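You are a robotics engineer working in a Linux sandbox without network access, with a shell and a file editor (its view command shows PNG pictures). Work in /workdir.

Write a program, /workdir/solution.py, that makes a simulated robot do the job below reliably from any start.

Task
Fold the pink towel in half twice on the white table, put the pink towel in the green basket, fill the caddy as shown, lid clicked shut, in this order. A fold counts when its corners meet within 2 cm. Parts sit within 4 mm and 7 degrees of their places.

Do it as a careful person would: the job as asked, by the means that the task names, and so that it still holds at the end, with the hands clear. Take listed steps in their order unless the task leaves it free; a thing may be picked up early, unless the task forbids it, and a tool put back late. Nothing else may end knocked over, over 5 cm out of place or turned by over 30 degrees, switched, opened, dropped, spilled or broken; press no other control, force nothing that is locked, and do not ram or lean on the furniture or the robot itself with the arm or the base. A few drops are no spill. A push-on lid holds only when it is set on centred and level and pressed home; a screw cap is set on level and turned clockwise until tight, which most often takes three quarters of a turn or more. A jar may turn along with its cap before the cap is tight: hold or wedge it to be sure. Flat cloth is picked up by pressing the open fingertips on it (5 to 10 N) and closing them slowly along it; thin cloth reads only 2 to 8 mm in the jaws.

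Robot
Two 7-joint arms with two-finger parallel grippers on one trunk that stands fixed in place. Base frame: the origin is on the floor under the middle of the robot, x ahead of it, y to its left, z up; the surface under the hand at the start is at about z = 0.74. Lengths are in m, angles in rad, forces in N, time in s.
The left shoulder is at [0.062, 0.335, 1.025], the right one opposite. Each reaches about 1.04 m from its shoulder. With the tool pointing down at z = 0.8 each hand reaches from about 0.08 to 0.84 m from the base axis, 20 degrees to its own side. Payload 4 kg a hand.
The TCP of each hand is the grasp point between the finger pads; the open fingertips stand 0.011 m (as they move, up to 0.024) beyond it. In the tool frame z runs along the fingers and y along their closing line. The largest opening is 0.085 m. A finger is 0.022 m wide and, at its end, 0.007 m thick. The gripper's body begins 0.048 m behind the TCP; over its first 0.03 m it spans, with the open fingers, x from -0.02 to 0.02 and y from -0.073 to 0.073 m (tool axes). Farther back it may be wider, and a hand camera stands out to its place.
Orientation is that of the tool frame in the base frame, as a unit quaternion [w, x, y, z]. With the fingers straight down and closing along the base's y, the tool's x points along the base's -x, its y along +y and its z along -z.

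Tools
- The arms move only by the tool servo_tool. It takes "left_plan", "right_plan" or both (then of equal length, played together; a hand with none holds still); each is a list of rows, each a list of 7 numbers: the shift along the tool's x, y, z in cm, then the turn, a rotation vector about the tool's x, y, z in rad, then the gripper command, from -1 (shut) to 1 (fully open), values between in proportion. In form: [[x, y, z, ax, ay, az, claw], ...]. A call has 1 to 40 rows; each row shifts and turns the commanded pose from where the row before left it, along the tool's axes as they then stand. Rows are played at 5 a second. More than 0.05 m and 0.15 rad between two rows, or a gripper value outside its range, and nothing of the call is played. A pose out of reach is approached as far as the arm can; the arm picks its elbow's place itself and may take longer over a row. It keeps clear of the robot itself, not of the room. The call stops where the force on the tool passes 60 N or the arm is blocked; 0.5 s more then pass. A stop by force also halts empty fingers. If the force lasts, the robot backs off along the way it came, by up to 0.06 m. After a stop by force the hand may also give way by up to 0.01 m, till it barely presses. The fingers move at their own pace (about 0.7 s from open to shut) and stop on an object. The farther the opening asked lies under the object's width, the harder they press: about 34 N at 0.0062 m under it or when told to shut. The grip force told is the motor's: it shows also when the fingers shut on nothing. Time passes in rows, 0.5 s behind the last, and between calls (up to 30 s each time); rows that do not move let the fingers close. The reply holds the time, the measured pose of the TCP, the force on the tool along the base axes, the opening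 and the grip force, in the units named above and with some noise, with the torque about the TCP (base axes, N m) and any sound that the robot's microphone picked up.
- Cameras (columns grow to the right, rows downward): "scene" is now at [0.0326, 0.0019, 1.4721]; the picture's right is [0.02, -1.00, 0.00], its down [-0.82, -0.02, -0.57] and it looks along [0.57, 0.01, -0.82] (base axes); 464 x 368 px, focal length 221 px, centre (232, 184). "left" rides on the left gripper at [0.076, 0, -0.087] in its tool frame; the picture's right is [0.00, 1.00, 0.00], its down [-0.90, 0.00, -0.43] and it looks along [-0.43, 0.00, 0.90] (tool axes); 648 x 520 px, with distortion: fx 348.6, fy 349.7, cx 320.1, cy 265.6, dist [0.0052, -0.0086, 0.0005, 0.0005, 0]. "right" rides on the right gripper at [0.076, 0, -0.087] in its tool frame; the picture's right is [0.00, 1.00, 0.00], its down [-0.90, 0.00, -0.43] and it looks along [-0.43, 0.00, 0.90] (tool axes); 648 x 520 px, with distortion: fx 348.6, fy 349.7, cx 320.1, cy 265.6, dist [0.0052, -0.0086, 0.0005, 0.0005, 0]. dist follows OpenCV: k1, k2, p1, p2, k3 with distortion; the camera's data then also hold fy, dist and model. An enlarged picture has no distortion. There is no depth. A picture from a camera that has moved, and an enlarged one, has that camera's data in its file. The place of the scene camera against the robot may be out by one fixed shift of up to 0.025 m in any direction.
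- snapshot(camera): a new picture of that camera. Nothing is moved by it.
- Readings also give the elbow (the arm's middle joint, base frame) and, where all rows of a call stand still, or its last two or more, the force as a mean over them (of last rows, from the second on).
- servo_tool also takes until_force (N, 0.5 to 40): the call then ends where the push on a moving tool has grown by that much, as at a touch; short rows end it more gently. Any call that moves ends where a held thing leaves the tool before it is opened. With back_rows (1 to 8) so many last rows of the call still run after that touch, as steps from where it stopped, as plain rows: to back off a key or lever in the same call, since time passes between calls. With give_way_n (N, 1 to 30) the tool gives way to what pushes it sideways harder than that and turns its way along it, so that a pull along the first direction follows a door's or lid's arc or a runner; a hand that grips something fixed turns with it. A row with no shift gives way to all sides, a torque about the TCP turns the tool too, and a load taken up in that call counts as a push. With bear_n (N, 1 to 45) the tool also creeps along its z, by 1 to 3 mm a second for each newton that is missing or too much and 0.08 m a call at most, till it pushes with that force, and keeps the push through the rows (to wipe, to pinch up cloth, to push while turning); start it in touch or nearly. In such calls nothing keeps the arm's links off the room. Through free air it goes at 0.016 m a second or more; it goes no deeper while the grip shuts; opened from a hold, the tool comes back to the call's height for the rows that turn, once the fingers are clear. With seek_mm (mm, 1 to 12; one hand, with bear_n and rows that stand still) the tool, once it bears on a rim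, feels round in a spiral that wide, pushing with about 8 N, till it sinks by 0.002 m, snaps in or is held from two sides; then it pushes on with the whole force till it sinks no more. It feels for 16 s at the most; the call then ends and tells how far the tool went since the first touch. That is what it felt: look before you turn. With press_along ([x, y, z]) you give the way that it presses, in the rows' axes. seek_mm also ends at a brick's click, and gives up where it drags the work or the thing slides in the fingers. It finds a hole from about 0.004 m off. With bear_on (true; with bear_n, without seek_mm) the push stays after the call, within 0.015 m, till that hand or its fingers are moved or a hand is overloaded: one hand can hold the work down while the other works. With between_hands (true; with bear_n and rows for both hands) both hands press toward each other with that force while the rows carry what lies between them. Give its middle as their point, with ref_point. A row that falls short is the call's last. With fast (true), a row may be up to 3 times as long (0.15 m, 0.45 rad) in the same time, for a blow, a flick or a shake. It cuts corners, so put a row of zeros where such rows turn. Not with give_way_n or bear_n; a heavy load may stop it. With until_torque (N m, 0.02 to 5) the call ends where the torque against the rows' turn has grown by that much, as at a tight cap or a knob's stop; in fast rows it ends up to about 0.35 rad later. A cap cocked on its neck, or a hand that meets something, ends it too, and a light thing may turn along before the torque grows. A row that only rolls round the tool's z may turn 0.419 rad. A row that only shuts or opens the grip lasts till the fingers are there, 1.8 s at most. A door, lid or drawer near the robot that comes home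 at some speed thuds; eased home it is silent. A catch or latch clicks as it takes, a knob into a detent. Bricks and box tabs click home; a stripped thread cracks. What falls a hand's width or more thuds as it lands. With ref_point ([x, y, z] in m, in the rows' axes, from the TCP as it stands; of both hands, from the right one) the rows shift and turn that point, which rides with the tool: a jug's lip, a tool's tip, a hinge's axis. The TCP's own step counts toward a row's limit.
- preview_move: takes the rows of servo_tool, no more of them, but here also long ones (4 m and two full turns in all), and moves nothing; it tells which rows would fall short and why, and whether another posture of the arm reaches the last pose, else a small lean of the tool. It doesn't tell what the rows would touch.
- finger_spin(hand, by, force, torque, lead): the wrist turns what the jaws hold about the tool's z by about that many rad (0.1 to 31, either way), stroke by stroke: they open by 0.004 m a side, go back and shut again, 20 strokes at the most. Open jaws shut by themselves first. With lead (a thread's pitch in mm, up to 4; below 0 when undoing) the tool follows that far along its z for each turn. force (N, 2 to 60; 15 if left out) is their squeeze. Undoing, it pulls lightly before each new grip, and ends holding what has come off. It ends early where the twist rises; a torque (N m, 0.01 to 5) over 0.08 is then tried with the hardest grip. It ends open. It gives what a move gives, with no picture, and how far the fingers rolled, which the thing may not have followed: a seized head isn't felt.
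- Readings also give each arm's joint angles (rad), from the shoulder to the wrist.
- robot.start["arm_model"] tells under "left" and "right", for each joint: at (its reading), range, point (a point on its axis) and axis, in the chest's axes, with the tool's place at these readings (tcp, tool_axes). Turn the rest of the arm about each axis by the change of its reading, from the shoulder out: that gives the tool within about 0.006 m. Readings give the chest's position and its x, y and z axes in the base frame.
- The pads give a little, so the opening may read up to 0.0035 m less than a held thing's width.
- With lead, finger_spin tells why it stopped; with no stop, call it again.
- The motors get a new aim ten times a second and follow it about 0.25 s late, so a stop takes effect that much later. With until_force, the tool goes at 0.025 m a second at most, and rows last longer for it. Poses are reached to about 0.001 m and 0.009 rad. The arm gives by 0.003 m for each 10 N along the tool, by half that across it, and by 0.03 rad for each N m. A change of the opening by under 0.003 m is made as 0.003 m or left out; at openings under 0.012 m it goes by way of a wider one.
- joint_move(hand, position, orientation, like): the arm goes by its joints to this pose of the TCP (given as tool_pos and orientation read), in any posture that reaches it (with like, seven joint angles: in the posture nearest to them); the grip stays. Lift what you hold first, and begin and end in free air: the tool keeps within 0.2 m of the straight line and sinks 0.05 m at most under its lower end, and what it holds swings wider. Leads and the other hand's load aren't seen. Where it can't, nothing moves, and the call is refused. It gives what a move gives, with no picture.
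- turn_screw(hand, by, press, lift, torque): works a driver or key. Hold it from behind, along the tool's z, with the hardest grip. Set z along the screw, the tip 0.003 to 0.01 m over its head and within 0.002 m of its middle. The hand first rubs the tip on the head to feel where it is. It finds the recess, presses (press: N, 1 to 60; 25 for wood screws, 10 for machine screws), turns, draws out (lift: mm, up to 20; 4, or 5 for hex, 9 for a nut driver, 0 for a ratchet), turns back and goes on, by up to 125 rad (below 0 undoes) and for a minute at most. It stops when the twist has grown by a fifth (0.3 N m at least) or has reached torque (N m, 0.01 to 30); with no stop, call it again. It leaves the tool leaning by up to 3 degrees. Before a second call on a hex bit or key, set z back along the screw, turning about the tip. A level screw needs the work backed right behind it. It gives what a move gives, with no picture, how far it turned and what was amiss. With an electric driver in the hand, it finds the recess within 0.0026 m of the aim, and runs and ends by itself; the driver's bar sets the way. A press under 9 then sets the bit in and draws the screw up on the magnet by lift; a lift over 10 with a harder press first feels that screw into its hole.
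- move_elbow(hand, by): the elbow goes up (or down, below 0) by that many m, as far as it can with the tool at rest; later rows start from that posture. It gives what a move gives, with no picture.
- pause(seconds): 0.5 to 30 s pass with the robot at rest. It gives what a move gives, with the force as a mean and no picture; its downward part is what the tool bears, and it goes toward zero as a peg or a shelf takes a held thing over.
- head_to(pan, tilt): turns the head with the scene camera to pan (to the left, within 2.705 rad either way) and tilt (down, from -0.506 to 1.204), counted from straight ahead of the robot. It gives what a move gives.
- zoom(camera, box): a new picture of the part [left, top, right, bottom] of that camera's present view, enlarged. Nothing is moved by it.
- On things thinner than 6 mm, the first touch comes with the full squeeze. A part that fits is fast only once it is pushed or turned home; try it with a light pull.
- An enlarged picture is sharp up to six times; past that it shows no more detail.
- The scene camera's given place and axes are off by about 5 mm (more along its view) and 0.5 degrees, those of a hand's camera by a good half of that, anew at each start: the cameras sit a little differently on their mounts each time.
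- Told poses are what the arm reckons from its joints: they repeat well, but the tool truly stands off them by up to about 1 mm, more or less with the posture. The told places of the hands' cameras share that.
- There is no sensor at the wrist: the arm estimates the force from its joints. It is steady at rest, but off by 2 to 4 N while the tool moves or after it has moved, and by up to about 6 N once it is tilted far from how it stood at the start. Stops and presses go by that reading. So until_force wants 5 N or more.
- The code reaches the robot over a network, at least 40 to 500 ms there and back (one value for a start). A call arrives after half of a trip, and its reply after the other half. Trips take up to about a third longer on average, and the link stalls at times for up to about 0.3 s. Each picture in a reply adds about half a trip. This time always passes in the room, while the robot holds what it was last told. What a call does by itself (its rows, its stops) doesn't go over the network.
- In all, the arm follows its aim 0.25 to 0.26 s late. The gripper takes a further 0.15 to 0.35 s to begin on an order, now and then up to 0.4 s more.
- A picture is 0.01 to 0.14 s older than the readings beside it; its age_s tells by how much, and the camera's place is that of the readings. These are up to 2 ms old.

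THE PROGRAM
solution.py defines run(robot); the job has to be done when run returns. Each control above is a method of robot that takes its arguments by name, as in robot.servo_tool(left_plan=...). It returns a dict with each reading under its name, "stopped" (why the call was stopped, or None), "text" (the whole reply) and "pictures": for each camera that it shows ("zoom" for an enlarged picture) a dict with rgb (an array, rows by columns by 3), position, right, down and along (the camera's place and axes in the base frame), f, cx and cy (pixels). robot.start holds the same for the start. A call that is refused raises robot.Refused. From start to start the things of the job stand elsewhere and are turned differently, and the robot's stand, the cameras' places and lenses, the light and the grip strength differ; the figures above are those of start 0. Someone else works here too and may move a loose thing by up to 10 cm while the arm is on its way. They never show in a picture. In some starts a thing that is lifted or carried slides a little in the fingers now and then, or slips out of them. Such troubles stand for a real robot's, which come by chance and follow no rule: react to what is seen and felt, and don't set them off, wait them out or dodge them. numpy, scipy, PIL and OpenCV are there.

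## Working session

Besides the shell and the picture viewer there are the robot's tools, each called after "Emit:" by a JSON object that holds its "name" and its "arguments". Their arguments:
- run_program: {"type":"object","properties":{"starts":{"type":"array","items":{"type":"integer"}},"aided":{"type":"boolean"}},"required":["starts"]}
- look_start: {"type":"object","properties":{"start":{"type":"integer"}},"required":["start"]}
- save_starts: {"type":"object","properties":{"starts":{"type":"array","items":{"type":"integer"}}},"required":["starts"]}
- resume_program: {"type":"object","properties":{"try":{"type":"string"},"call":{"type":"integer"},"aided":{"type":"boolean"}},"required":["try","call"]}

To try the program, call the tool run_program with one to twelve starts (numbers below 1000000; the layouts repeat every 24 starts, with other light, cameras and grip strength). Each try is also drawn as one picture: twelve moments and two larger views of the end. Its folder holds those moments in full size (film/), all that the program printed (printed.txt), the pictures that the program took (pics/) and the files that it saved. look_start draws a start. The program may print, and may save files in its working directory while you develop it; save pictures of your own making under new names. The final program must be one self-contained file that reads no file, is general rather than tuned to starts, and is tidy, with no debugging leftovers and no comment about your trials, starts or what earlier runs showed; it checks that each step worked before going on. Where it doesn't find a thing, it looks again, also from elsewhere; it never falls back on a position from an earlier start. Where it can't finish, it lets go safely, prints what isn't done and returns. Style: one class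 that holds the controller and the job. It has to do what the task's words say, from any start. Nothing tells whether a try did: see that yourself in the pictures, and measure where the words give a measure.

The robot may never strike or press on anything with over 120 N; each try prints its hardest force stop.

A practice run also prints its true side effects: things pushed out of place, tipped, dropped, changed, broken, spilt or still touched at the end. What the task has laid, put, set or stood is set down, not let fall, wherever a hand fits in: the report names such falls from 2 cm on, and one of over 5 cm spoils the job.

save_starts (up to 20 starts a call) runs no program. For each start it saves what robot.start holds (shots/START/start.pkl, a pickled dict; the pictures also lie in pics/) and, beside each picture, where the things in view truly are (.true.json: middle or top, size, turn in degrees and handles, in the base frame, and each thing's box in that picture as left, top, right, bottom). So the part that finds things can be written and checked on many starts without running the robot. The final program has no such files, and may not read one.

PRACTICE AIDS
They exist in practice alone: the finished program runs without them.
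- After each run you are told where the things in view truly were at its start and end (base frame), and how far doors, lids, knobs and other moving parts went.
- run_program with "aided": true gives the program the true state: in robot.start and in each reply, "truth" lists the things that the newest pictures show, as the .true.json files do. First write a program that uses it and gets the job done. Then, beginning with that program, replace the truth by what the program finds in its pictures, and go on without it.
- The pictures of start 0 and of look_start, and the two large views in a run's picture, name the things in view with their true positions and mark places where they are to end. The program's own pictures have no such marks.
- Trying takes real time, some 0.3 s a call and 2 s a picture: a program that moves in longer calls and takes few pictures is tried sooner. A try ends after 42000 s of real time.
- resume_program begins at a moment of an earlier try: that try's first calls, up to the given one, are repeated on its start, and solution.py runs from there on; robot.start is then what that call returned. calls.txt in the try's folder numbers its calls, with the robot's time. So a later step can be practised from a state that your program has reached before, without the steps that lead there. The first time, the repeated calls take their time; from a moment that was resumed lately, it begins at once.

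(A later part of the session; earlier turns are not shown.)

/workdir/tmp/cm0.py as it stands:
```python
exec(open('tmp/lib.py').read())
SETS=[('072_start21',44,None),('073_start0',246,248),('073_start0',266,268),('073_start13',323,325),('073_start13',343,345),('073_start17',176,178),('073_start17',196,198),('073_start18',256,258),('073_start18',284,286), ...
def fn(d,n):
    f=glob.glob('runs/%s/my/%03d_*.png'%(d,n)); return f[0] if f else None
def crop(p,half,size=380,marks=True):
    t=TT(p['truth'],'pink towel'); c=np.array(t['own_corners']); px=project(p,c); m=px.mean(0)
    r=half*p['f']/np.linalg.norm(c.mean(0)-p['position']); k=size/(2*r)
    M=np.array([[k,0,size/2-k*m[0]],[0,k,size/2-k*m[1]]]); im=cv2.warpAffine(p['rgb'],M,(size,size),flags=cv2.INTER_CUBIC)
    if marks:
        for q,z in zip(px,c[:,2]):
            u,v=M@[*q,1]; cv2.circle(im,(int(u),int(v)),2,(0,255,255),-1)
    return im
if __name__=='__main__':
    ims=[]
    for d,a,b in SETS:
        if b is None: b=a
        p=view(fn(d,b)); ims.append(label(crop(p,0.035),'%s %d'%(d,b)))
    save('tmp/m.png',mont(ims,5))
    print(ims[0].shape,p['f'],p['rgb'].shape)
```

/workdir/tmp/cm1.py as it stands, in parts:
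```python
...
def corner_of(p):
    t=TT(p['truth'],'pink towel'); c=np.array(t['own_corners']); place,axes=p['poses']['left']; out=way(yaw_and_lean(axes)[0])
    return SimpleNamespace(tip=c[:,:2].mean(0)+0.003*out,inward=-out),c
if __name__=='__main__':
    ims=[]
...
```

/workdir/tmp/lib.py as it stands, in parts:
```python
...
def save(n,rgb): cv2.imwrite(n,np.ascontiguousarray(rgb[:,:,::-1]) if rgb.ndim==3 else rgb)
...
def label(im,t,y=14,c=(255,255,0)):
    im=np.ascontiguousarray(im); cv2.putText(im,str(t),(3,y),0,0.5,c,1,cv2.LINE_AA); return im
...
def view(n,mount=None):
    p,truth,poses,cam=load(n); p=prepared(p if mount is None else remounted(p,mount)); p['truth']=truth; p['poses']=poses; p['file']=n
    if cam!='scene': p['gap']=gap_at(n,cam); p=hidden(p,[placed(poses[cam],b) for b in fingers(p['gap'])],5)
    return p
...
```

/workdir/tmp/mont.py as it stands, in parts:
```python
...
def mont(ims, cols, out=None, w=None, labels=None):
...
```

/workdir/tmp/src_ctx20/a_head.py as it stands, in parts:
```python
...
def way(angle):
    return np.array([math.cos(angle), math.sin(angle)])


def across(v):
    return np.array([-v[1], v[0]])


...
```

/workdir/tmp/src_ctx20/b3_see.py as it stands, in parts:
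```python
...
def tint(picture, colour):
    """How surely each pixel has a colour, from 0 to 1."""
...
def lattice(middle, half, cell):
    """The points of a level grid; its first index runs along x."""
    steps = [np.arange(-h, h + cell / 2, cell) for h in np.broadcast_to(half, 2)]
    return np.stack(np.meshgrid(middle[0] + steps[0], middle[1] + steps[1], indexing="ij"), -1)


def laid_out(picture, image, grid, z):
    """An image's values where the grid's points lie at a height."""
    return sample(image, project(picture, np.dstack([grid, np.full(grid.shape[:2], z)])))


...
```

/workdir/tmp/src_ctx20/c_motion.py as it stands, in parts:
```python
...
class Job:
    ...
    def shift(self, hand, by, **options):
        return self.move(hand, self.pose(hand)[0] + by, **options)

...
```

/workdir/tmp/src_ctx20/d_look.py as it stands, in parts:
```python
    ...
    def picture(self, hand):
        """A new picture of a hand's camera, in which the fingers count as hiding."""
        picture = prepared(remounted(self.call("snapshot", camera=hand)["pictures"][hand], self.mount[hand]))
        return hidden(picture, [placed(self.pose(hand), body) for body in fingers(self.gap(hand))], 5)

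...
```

View /workdir/tmp/m.png

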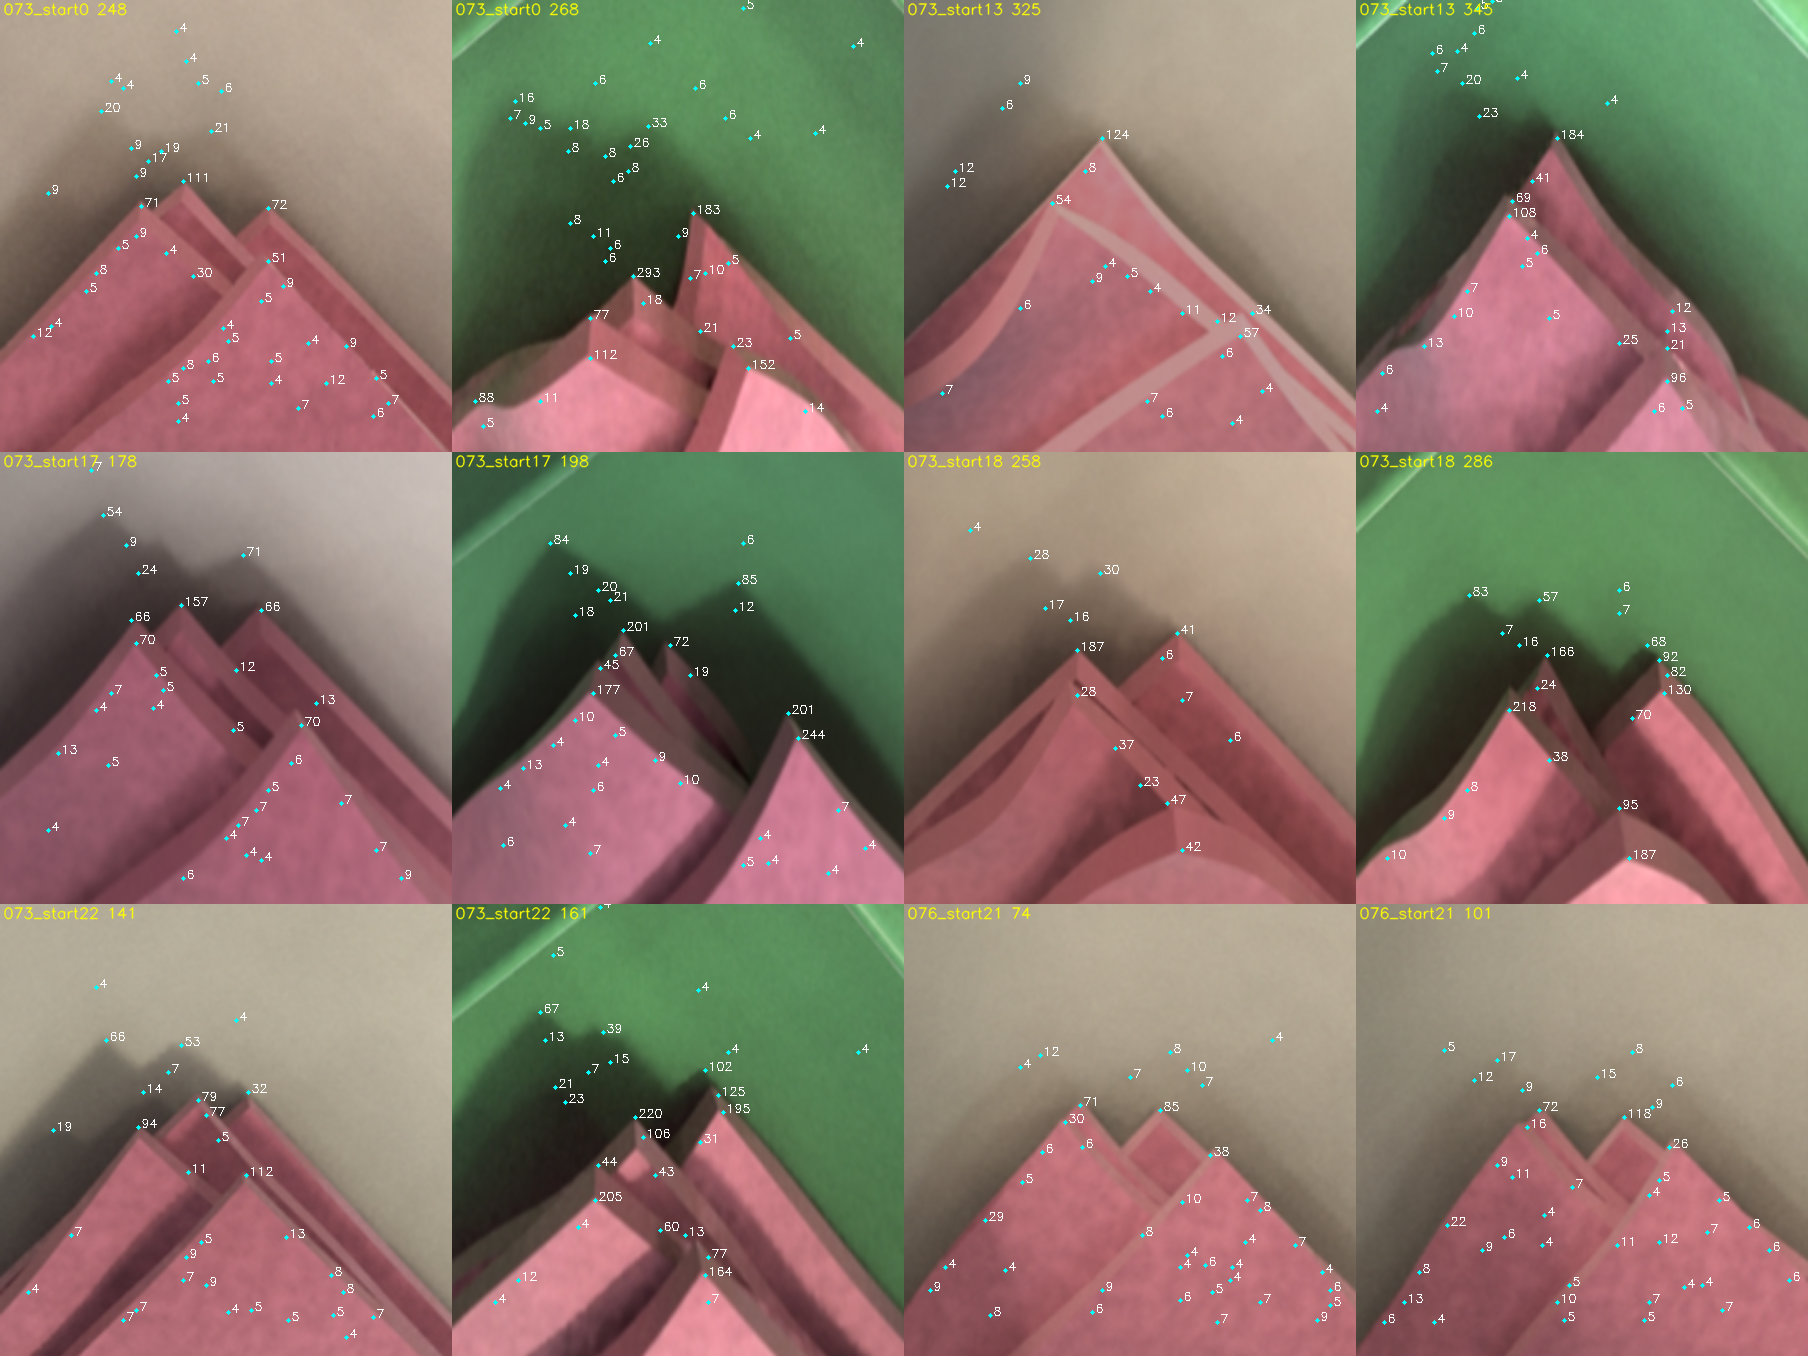

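```bash
cd /workdir && cat > tmp/cm2.py <<'EOF'
exec(open('tmp/cm1.py').read().split("if __name__=='__main__'")[0])
def layer_tips(picture, corner, z=0.755, dbg=None):
    grid = corner.tip - lattice((0, 0), 0.04, 0.0004) @ np.array([corner.inward, across(corner.inward)])
    light = np.log(laid_out(picture, picture["smooth"], grid, z) + 15)
    slopes = np.stack([ndimage.gaussian_filter(light, (0.9, 0.9, 0), order=order) for order in ((1, 0, 0), (0, 1, 0))], -1)
    spots = lattice((0, 0), 9, 1)

    def ray(angle):
        along, normal = way(angle), across(way(angle))
        stroke = np.exp(-0.5 * ((spots @ along / 3) ** 2 + (spots @ normal / 0.5) ** 2))
        over, onward = (cv2.filter2D(slopes @ side, -1, stroke / stroke.sum()) for side in (normal, along))
        beside = np.mean([ndimage.shift(over, (*(k * normal), 0), order=1) for k in (-3, 3)], 0)
        edge = np.minimum(np.linalg.norm(over,axis=2),np.linalg.norm(over - beside, axis=2)) - 2 * np.linalg.norm(onward, axis=2)
        return np.min([ndimage.shift(edge, -k * along, order=1) for k in (4, 9, 14)], 0)

    angles = np.radians(np.arange(105, 166, 7.5))
    left, right = ({angle: ray(side * angle) for angle in angles} for side in (1, -1))
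    score = np.max([np.minimum(left[a], right[b]) for a in angles for b in angles if 4.1 < a + b < 5.3], 0)
    cloth = laid_out(picture, tint(picture, "pink"), grid - 0.0 * corner.inward, z)
    cloth = np.max([laid_out(picture, tint(picture, "pink"), grid + k * corner.inward, z) for k in (0.002,0.004,0.006)],0)
    score *= cloth > 0.5
    peaks = np.argwhere((score >= ndimage.maximum_filter(score, (25, 9))) & (score > 0.008))
    if dbg is not None: dbg.update(light=light,score=score,peaks=peaks)
    return grid[tuple(peaks.T)], score[tuple(peaks.T)]
def show(dbg,t):
    light,best=dbg['light'],dbg['score']; n=best.shape[0]
    im=np.clip((np.exp(light)-15)*(200/np.percentile(np.exp(light),95)),0,255).astype(np.uint8); im=cv2.resize(im[::-1,::-1],None,fx=2.2,fy=2.2,interpolation=cv2.INTER_CUBIC)
    for i,j in dbg['peaks']:
        q=(int((n-1-j+.5)*2.2),int((n-1-i+.5)*2.2)); cv2.circle(im,q,2,(0,255,255),-1); cv2.putText(im,'%d'%(best[i,j]*1000),(q[0]+3,q[1]),0,0.4,(255,255,255),1)
    return label(im,t)
if __name__=='__main__':
    ims=[]
    for d,a,b in SETS[1:]:
        p=view(fn(d,b)); corner,c=corner_of(p); dbg={}; pts,sc=layer_tips(p,corner,dbg=dbg); u=across(corner.inward)
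        k=sc>0.02
        ims.append(show(dbg,'%s %d  w %.1f true %.1f'%(d,b,1000*np.ptp(pts[k]@u),1000*np.ptp(c[:,:2]@u))))
    save('tmp/m.png',mont(ims,4))
EOF
time python3 tmp/cm2.py
```

```text
real	0m7.765s
user	0m7.836s
sys	0m0.120s
```

View /workdir/tmp/m.png

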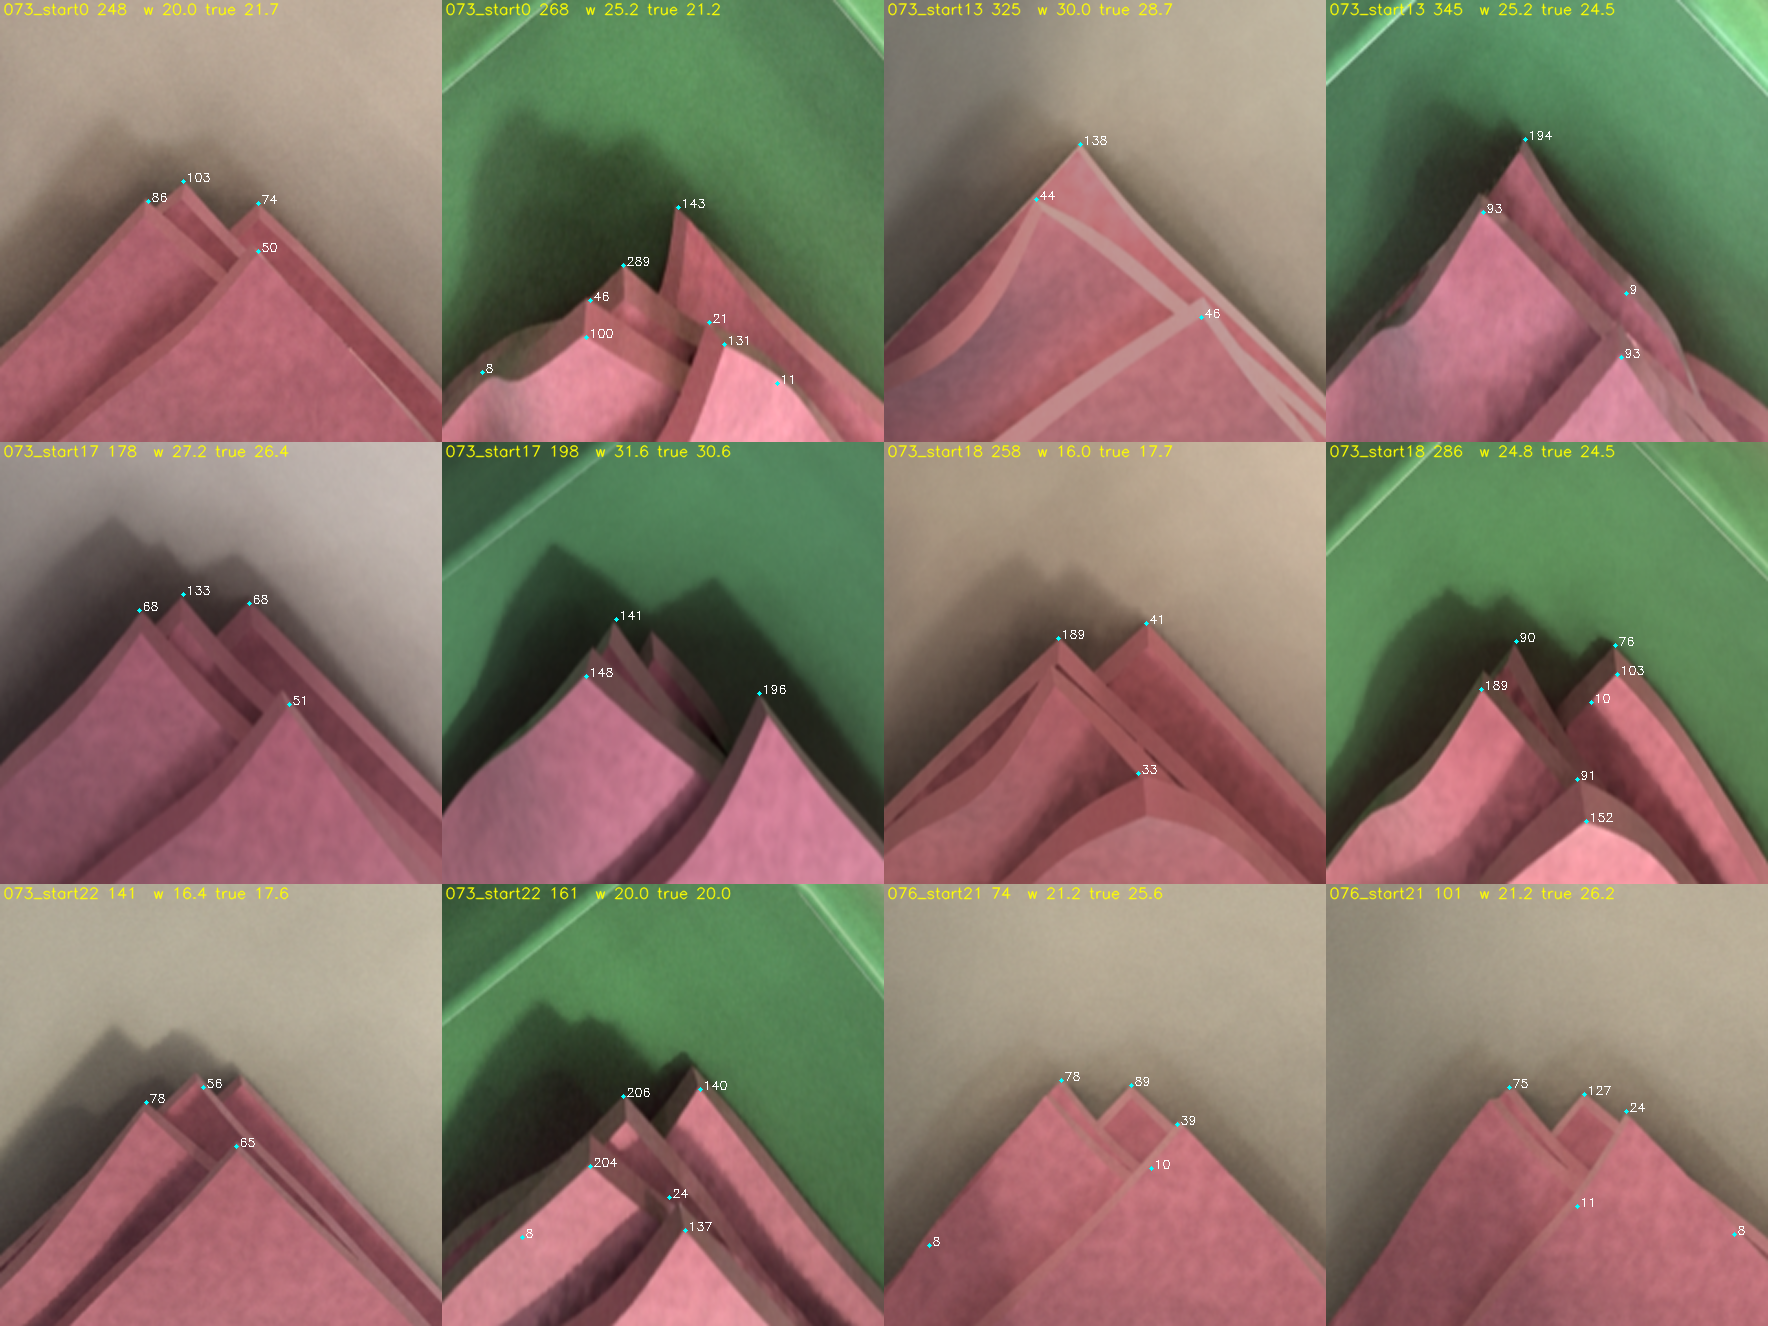

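```bash
cd /workdir && cat > tmp/cm3.py <<'EOF'
exec(open('tmp/cm2.py').read().split("if __name__=='__main__':\n    ims=[]\n    for d,a,b in SETS[1:]:\n        p=view(fn(d,b)); corner,c=corner_of(p); dbg")[0])
D=[]
for d,a,b in SETS[1:]:
    p=view(fn(d,b)); corner,c=corner_of(p); dbg={}; layer_tips(p,corner,dbg=dbg); D.append((dbg['score'],1000*np.ptp(c[:,:2]@across(corner.inward))))
for nms in ((25,9),(13,7),(9,5),(5,5),(3,3),(1,1)):
  for rel in (0,0.2,0.35,0.5):
    for thr in (0.013,0.018):
        e=[]
        for s,t in D:
            pk=np.argwhere((s>=ndimage.maximum_filter(s,nms))&(s>thr)&(s>rel*ndimage.maximum_filter(s,(13,9))))
            e.append(np.ptp(pk[:,1])*0.4-t)
        if thr==0.018 or rel==0.2: print(nms,rel,thr,np.round(e,1),'mean %.1f sd %.1f'%(np.mean(e),np.std(e)))
EOF
python3 tmp/cm3.py; grep -E "TOWEL|## (flat|fold)" runs/073_start22/log.txt | awk -F'[][]' '{split($2,a," "); if (a[1]>=84 && a[1]<=162) print}' | cut -c1-190
```

```text
(25, 9) 0 0.018 [-1.7  4.   1.3  0.7  0.8  1.  -1.7  0.3 -1.2  0.  -4.4 -5. ] mean -0.5 sd 2.4
(25, 9) 0.2 0.013 [-1.7  4.   1.3  0.7  0.8  1.  -1.7  0.3 -1.2  0.  -4.4 -5. ] mean -0.5 sd 2.4
(25, 9) 0.2 0.018 [-1.7  4.   1.3  0.7  0.8  1.  -1.7  0.3 -1.2  0.  -4.4 -5. ] mean -0.5 sd 2.4
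(25, 9) 0.35 0.018 [-1.7  4.   1.3  0.7  0.8  1.  -1.7  0.3 -1.2  0.  -4.4 -5. ] mean -0.5 sd 2.4
(25, 9) 0.5 0.018 [-1.7  4.   1.3  0.7  0.8  1.  -1.7  0.3 -1.2  0.  -4.4 -5. ] mean -0.5 sd 2.4
(13, 7) 0 0.018 [-1.7  4.   2.5  2.7  0.8  1.  -1.7  0.3 -1.2  0.  -2.4 -5. ] mean -0.1 sd 2.4
(13, 7) 0.2 0.013 [-1.7  4.   2.5  2.7  0.8  1.  -1.7  0.3 -1.2  0.  -2.4 -5. ] mean -0.1 sd 2.4
(13, 7) 0.2 0.018 [-1.7  4.   2.5  2.7  0.8  1.  -1.7  0.3 -1.2  0.  -2.4 -5. ] mean -0.1 sd 2.4
(13, 7) 0.35 0.018 [-1.7  4.   2.5  2.7  0.8  1.  -1.7  0.3 -1.2  0.  -2.4 -5. ] mean -0.1 sd 2.4
(13, 7) 0.5 0.018 [-1.7  4.   2.5  0.7  0.8  1.  -1.7  0.3 -1.2  0.  -2.4 -5. ] mean -0.2 sd 2.3
(9, 5) 0 0.018 [-1.7  4.   2.5  2.7  0.8  2.2  0.3  1.1 -1.2  0.4 -2.4 -5. ] mean 0.3 sd 2.4
(9, 5) 0.2 0.013 [-1.7  4.   2.5  2.7  0.8  2.2  0.3  1.1 -1.2  0.4 -2.4 -5. ] mean 0.3 sd 2.4
(9, 5) 0.2 0.018 [-1.7  4.   2.5  2.7  0.8  2.2  0.3  1.1 -1.2  0.4 -2.4 -5. ] mean 0.3 sd 2.4
(9, 5) 0.35 0.018 [-1.7  4.   2.5  2.7  0.8  2.2  0.3  1.1 -1.2  0.4 -2.4 -5. ] mean 0.3 sd 2.4
(9, 5) 0.5 0.018 [-1.7  4.   2.5  0.7  0.8  2.2  0.3  1.1 -1.2  0.4 -2.4 -5. ] mean 0.1 sd 2.3
(5, 5) 0 0.018 [-1.7  4.   2.5  2.7  0.8  2.2  0.3  1.1 -1.2  0.4 -2.4 -5. ] mean 0.3 sd 2.4
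(5, 5) 0.2 0.013 [-1.7  4.   2.5  2.7  0.8  3.   0.3  1.1 -0.8  0.4 -2.4 -4.6] mean 0.4 sd 2.4
(5, 5) 0.2 0.018 [-1.7  4.   2.5  2.7  0.8  2.2  0.3  1.1 -1.2  0.4 -2.4 -5. ] mean 0.3 sd 2.4
(5, 5) 0.35 0.018 [-1.7  4.   2.5  2.7  0.8  2.2  0.3  1.1 -1.2  0.4 -2.4 -5. ] mean 0.3 sd 2.4
(5, 5) 0.5 0.018 [-1.7  4.   2.5  0.7  0.8  2.2  0.3  1.1 -1.2  0.4 -2.4 -5. ] mean 0.1 sd 2.3
(3, 3) 0 0.018 [-1.7  4.   2.5  2.7  0.8  2.2  1.1  1.9 -0.4  0.4 -2.4 -5. ] mean 0.5 sd 2.4
(3, 3) 0.2 0.013 [-1.7  4.   2.5  2.7  0.8  3.   1.1  1.9 -0.   0.4 -2.4 -4.2] mean 0.7 sd 2.3
(3, 3) 0.2 0.018 [-1.7  4.   2.5  2.7  0.8  2.2  1.1  1.9 -0.4  0.4 -2.4 -5. ] mean 0.5 sd 2.4
(3, 3) 0.35 0.018 [-1.7  4.   2.5  2.7  0.8  2.2  1.1  1.9 -0.4  0.4 -2.4 -5. ] mean 0.5 sd 2.4
(3, 3) 0.5 0.018 [-1.7  4.   2.5  0.7  0.8  2.2  1.1  1.1 -0.4  0.4 -2.4 -5. ] mean 0.3 sd 2.3
(1, 1) 0 0.018 [ 0.3  6.   3.3  3.9  1.6  3.8  1.1  2.3  1.2  2.  -1.6 -4.2] mean 1.6 sd 2.6
(1, 1) 0.2 0.013 [ 0.7  6.   4.1  3.9  1.6  3.8  1.9  2.3  1.2  2.  -1.2 -3.4] mean 1.9 sd 2.4
(1, 1) 0.2 0.018 [ 0.3  6.   3.3  3.9  1.6  3.8  1.1  2.3  1.2  2.  -1.6 -4.2] mean 1.6 sd 2.6
(1, 1) 0.35 0.018 [ 0.3  5.6  3.3  3.5  1.6  3.4  1.1  2.3  1.2  1.6 -1.6 -4.2] mean 1.5 sd 2.5
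(1, 1) 0.5 0.018 [ 0.3  5.2  3.3  3.5  1.2  3.4  1.1  1.1  0.4  0.8 -1.6 -4.2] mean 1.2 sd 2.4
[84 196s r1683]   TOWEL [0.734 -0.156 0.748] [0.734 0.104 0.743] [0.403 0.107 0.745] [0.397 -0.143 0.743] open 0.98 top 0.75 SPREAD 0.4228
[86 203s r1700]   TOWEL [0.734 -0.156 0.748] [0.734 0.104 0.743] [0.403 0.107 0.745] [0.397 -0.143 0.743] open 0.98 top 0.75 SPREAD 0.4228
[86 203s r1701]  ## flat [0.403 0.107 0.745] [0.734 0.104 0.743] [0.734 -0.156 0.748] [0.397 -0.143 0.743]
[110 288s r2117]   TOWEL [0.458 -0.123 0.755] [0.713 -0.095 0.748] [0.717 -0.092 0.743] [0.462 -0.12 0.744] open 0.52 top 0.755 SPREAD 0.2608
[113 296s r2135]   TOWEL [0.458 -0.123 0.755] [0.713 -0.095 0.748] [0.717 -0.092 0.743] [0.462 -0.12 0.744] open 0.52 top 0.755 SPREAD 0.2608
[113 296s r2136]  ## fold1 D-A [-4 -3 5] C-B [-4 -3 11] AB 257
[131 356s r2467]   TOWEL [0.644 -0.119 0.743] [0.642 -0.117 0.761] [0.657 -0.107 0.755] [0.652 -0.115 0.749] open 0.28 top 0.767 SPREAD 0.01803
[135 366s r2488]   TOWEL [0.644 -0.119 0.743] [0.642 -0.117 0.761] [0.657 -0.107 0.755] [0.652 -0.115 0.749] open 0.28 top 0.767 SPREAD 0.01803
[135 366s r2488]  ## fold2 gap 0.0848 A [44 -110 -167] A-D [15 10 -6]=18 B-C [8 4 6]=9 B-A [-5 -8 -6]=9 C-D [2 -2 -18]=3 spread 18
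[139 371s r2499]   TOWEL [0.644 -0.119 0.743] [0.642 -0.117 0.761] [0.657 -0.107 0.755] [0.652 -0.115 0.749] open 0.28 top 0.767 SPREAD 0.01803
[141 374s r2505]  TOWEL [0.644 -0.119 0.743] [0.642 -0.117 0.761] [0.657 -0.107 0.755] [0.652 -0.115 0.749] open 0.28 top 0.767 SPREAD 0.01803
[144 379s r2515]   TOWEL [0.644 -0.119 0.743] [0.642 -0.117 0.761] [0.657 -0.107 0.755] [0.652 -0.115 0.749] open 0.28 top 0.767 SPREAD 0.01803
[159 423s r2857]   TOWEL [0.578 0.227 0.747] [0.579 0.231 0.766] [0.594 0.24 0.762] [0.59 0.235 0.756] open 0.27 top 0.774 SPREAD 0.02062
[161 426s r2865]  TOWEL [0.578 0.227 0.747] [0.579 0.231 0.766] [0.594 0.24 0.762] [0.59 0.235 0.756] open 0.27 top 0.774 SPREAD 0.02062
```

```bash
cd /workdir && cat > tmp/st.py <<'EOF'
import re,glob,sys,numpy as np,math
np.set_printoptions(precision=1,suppress=True,linewidth=200)
V=lambda s:np.array([float(x) for x in s.split()])
for f in sorted(sum((glob.glob('runs/%s_*/log.txt'%r) for r in sys.argv[1:]),[])):
    g=None; gaps=[]; par=None; yaw=0.33; pend=None
    for l in open(f):
        m=re.search(r'## parity (\d)',l)
        if m: par=m[1]
        m=re.search(r'## fold1 D-A \[(.*?)\] C-B \[(.*?)\]',l)
        if m: g=(V(m[1]),V(m[2])); gaps=[]
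        m=re.search(r'(take_corners gaps|carry) \((.*?)\)',l)
        if m and g is not None: gaps.append((V(m[2])*1000))
        m=re.search(r'## (fold2|basket).*A-D \[(.*?)\].*B-C \[(.*?)\].*B-A \[(.*?)\].*spread (\d+)',l)
        if m and g is not None:
            ad,bc,ba=V(m[2]),V(m[3]),V(m[4]); u=(ad+bc)[:2]; S=np.linalg.norm(u)/2; a=math.atan2(u[1],u[0]); u/=2*S; n=np.array([-u[1],u[0]])
            print(f[5:-8],m[1],'par',par,'g',g[0][:2],g[1][:2],'| S %.1f dir %.0f asym %.1f'%(S,math.degrees(a),(ad-bc)[:2]@u/2),'side %.1f'%((ad-bc)[:2]@n/2),'B-A',np.array([ba[:2]@u,ba[:2]@n]),'spread',m[5],'| gaps',*(gaps[:3] if m[1]=='fold2' else gaps[3:4]))
EOF
python3 tmp/st.py 069 070 071 072 073 075 076; for r in 072_start21 073_start22 076_start21; do echo == $r; grep -A4 -E "^(FIRST_FOLD|SECOND_FOLD)" runs/$r/solution.py | head -8; grep -E '"(one layer|two layers)"' runs/$r/solution.py | head -2; done; sed -n '/def fold(self/,/def turn_round/p' runs/073_start22/solution.py
```

```text
069_start9 fold2 par None g [ 0. -6.] [-7.  9.] | S 13.9 dir 38 asym 3.1 side 0.8 B-A [ -3.6 -11.1] spread 18 | gaps [9.2] [9.2] [8.8]
070_start21 fold2 par None g [ 5. -8.] [ 0. -9.] | S 30.0 dir -53 asym -29.6 side 17.2 B-A [  2.6 -13.2] spread 62 | gaps [10.1] [9.7] [8.4]
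070_start21 basket par None g [ 5. -8.] [ 0. -9.] | S 35.5 dir 2 asym -23.2 side 12.7 B-A [ -7.4 -12.8] spread 66 | gaps [8.]
071_start21 fold2 par None g [ 5. -8.] [ 0. -9.] | S 42.4 dir -43 asym -31.7 side 4.6 B-A [-2.4 -7.7] spread 77 | gaps [11.1] [9.2] [8.4]
072_start21 fold2 par None g [-7. -5.] [-9. -1.] | S 13.9 dir 26 asym 4.5 side 1.2 B-A [-2.3  6.7] spread 18 | gaps [11.5 11.1] [10.7  8.8] [8.4 8. ]
073_start0 fold2 par 0 g [-1. -8.] [-3. -4.] | S 18.8 dir 25 asym 2.2 side 2.3 B-A [-7.1 -1.1] spread 24 | gaps [ 9.1 10.1] [8.4 8.4] [7.9 7.9]
073_start0 basket par 0 g [-1. -8.] [-3. -4.] | S 16.8 dir 27 asym 4.7 side 2.7 B-A [-6.3  0.9] spread 22 | gaps [15.6]
073_start13 fold2 par 2 g [-3. -6.] [-5. -6.] | S 23.4 dir 34 asym 11.2 side -0.3 B-A [-33.3   0.6] spread 45 | gaps [ 9.6 11.2] [8.9 7.6] [8.4 7.2]
073_start13 fold2 par 0 g [-12.   9.] [-14.  15.] | S 21.5 dir 1 asym 9.7 side 10.3 B-A [-4.1 -4.9] spread 33 | gaps [10.8 12. ] [ 8.4 10. ] [8.4 7.2]
073_start13 basket par 0 g [-12.   9.] [-14.  15.] | S 21.2 dir 8 asym 5.2 side 8.3 B-A [-5.8 -5.2] spread 28 | gaps [13.7]
073_start17 fold2 par 2 g [-6. -8.] [-8.  2.] | S 22.1 dir 25 asym 6.0 side 1.0 B-A [-7.6  0.3] spread 28 | gaps [ 9.2 11.2] [9.2 7.3] [8.7 6.7]
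073_start17 basket par 2 g [-6. -8.] [-8.  2.] | S 20.4 dir 31 asym 10.5 side 4.8 B-A [-3.9  1.2] spread 31 | gaps [15.1]
073_start18 fold2 par 0 g [-5. -6.] [-4. -7.] | S 17.0 dir 28 asym -0.1 side -2.2 B-A [-1.3  1.8] spread 18 | gaps [9.2 9.2] [8.4 8. ] [8.4 8. ]
073_start18 basket par 0 g [-5. -6.] [-4. -7.] | S 18.5 dir 38 asym -1.3 side -0.9 B-A [-5.3  2.9] spread 25 | gaps [16.4]
073_start22 fold2 par 2 g [-4. -3.] [-4. -3.] | S 13.5 dir 31 asym 4.5 side 0.7 B-A [-8.4 -4.2] spread 18 | gaps [9.5 9.5] [8.8 8.3] [8.8 8. ]
073_start22 basket par 2 g [-4. -3.] [-4. -3.] | S 16.0 dir 32 asym 1.5 side -0.4 B-A [-6.  -2.1] spread 21 | gaps [13.9]
075_start21 fold2 par None g [-7. -6.] [-9. -1.] | S 25.1 dir 23 asym 16.4 side 2.7 B-A [-0.2  4.5] spread 42 | gaps [18.5 19.1] [17.2 17.6] [16.8 17.2]
076_start21 fold2 par None g [-7. -6.] [-9. -1.] | S 20.2 dir 33 asym 6.9 side 1.5 B-A [-4.4  0.5] spread 27 | gaps [ 9.2 12.4] [ 8.  11.5] [ 8.  10.7]
== 072_start21
FIRST_FOLD = SimpleNamespace(aside=0.085, grab=GRABS["one layer"], lead=0.001, hanging=0.155,
                             leans=(1.55, 1.55, 1.55, 1.3, 0.9, 0.7), end=0.08)
SECOND_FOLD = SimpleNamespace(aside=0.06, grab=GRABS["two layers"], lead=0.001, hanging=0.115,
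                              leans=(1.55, 1.55, 1.5, 1.3, 1.0, 0.8), end=0.12)
def remounted(picture, mount):
    """The picture with its camera shifted and turned, in the camera's own axes."""
    axes = camera_axes(picture)
    "one layer": {"bite": 0.0, "width": 0.045, "gaps": (0.002, 0.03), "leans": {"left": 0.0, "right": 0.0}},
    "two layers": {"bite": 0.0, "width": 0.06, "gaps": (0.008, 0.03), "leans": {"left": -0.2, "right": -0.2}},
== 073_start22
FIRST_FOLD = SimpleNamespace(aside=0.085, grab=GRABS["one layer"], lead=0.002, hanging=0.155,
                             leans=(1.55, 1.55, 1.55, 1.3, 0.9, 0.7), end=0.08)
SECOND_FOLD = SimpleNamespace(aside=0.06, grab=GRABS["two layers"], lead=0.001, hanging=0.115,
                              leans=(1.55, 1.55, 1.5, 1.3, 1.0, 0.8), end=0.12)
LAYING = (1.48, 1.12), (1.42, 0.97), (0.97, 0.77), (0.58, 0.45), (0.2, 0.13), (0, 0)
LAG_PER_LEAN = 0.0045
def remounted(picture, mount):
    "one layer": {"bite": 0.0, "width": 0.045, "gaps": (0.002, 0.03), "leans": {"left": 0.0, "right": 0.0}},
    "two layers": {"bite": 0.0, "width": 0.06, "gaps": (0.008, 0.03), "leans": {"left": -0.2, "right": -0.2}},
== 076_start21
FIRST_FOLD = SimpleNamespace(aside=0.085, grab=GRABS["one layer"], lead=0.002, hanging=0.155,
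                             leans=(1.55, 1.55, 1.55, 1.3, 0.9, 0.7), end=0.08)
SECOND_FOLD = SimpleNamespace(aside=0.06, grab=GRABS["two layers"], lead=0.001, hanging=0.115,
                              leans=(1.55, 1.55, 1.5, 1.3, 1.0, 0.8), end=0.12)
LAYING = (1.48, 1.12), (1.42, 0.97), (0.97, 0.77), (0.58, 0.45), (0.2, 0.13), (0, 0)
LAG_PER_LEAN = 0.0045
def remounted(picture, mount):
    "one layer": {"bite": 0.0, "width": 0.045, "gaps": (0.002, 0.03)},
    "two layers": {"bite": 0.0, "width": 0.06, "gaps": (0.008, 0.03)},
    def fold(self, plan, corners):
        """Pinches the towel across its middle, lifts it so that both halves hang, and lays these down on each other.

        They are drawn towards the robot as they come down. The fingers point along the table while the ends land, as
        far as the arms allow, so that the lower layers don't fall behind round a bend.
        """
        path = [self.crease_poses(plan, at(self.in_lane(plan.end + back * plan.hanging), 0.755 + up * plan.hanging),
                                  0.0, lean) for (back, up), lean in zip(LAYING, plan.leans)]
        bend = np.mean([math.atan2(-waypoint["left"][1][2, 2], waypoint["left"][1][0, 2]) for waypoint in path[1:3]])
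        ahead = heading(corners[2:].mean(0) - corners[:2].mean(0))
        middle = corners.mean(0) + (plan.lead + LAG_PER_LEAN * bend) * way(ahead)
        self.facing, self.stack = {hand: 0.0 for hand in HANDS}, None
        outward = {hand: SIDE[hand] * across(way(ahead)) for hand in HANDS}
        self.take_corners({hand: SimpleNamespace(tip=middle + plan.aside * outward[hand], inward=outward[hand])
                           for hand in HANDS}, plan.grab, look=False)
        self.carry([self.crease_poses(plan, at(middle, z), ahead, 0.0) for z in (0.8, 0.78 + plan.hanging)] + path[:1], 0.02)
        self.call("pause", seconds=1.0)
        self.carry(path[1:], 0.02)
        starts = {hand: self.pose(hand) for hand in HANDS}
        self.follow({hand: [(place + (0.006 + 1e-4 * row) * UP, None, self.gap(hand) + 0.022) for row in range(3)]
                     + [(place - 0.05 * axes[:, 2], None, None)] for hand, (place, axes) in starts.items()}, step=0.01)

    def crease_poses(self, plan, middle, ahead, lean):
        """Waypoints of the hands that hold a crease; their fingers point ahead by lean, or as far as the arms allow."""
        yaws = {hand: ahead + SIDE[hand] * math.pi / 2 for hand in HANDS}
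        tips = {hand: middle + at(plan.aside * way(yaws[hand]), 0) for hand in HANDS}
        for lean in np.arange(lean, 0.0, -0.05):
            axes = {hand: tool_axes(yaws[hand], lean * way(ahead)) @ turn([0, plan.grab.leans[hand], 0]) for hand in HANDS}
            poses = {hand: (tips[hand] - fingertip(0) * axes[hand][:, 2], axes[hand], 0.0) for hand in HANDS}
            if max(self.posture(hand, *poses[hand][:2])[1] for hand in HANDS) <= 0:
                return poses
        return {hand: self.reaching(hand, tips[hand], yaw, plan.grab.leans[hand] * way(yaw), along=way(yaw))
                for hand, yaw in yaws.items()}

    def turn_round(self, middle):
```

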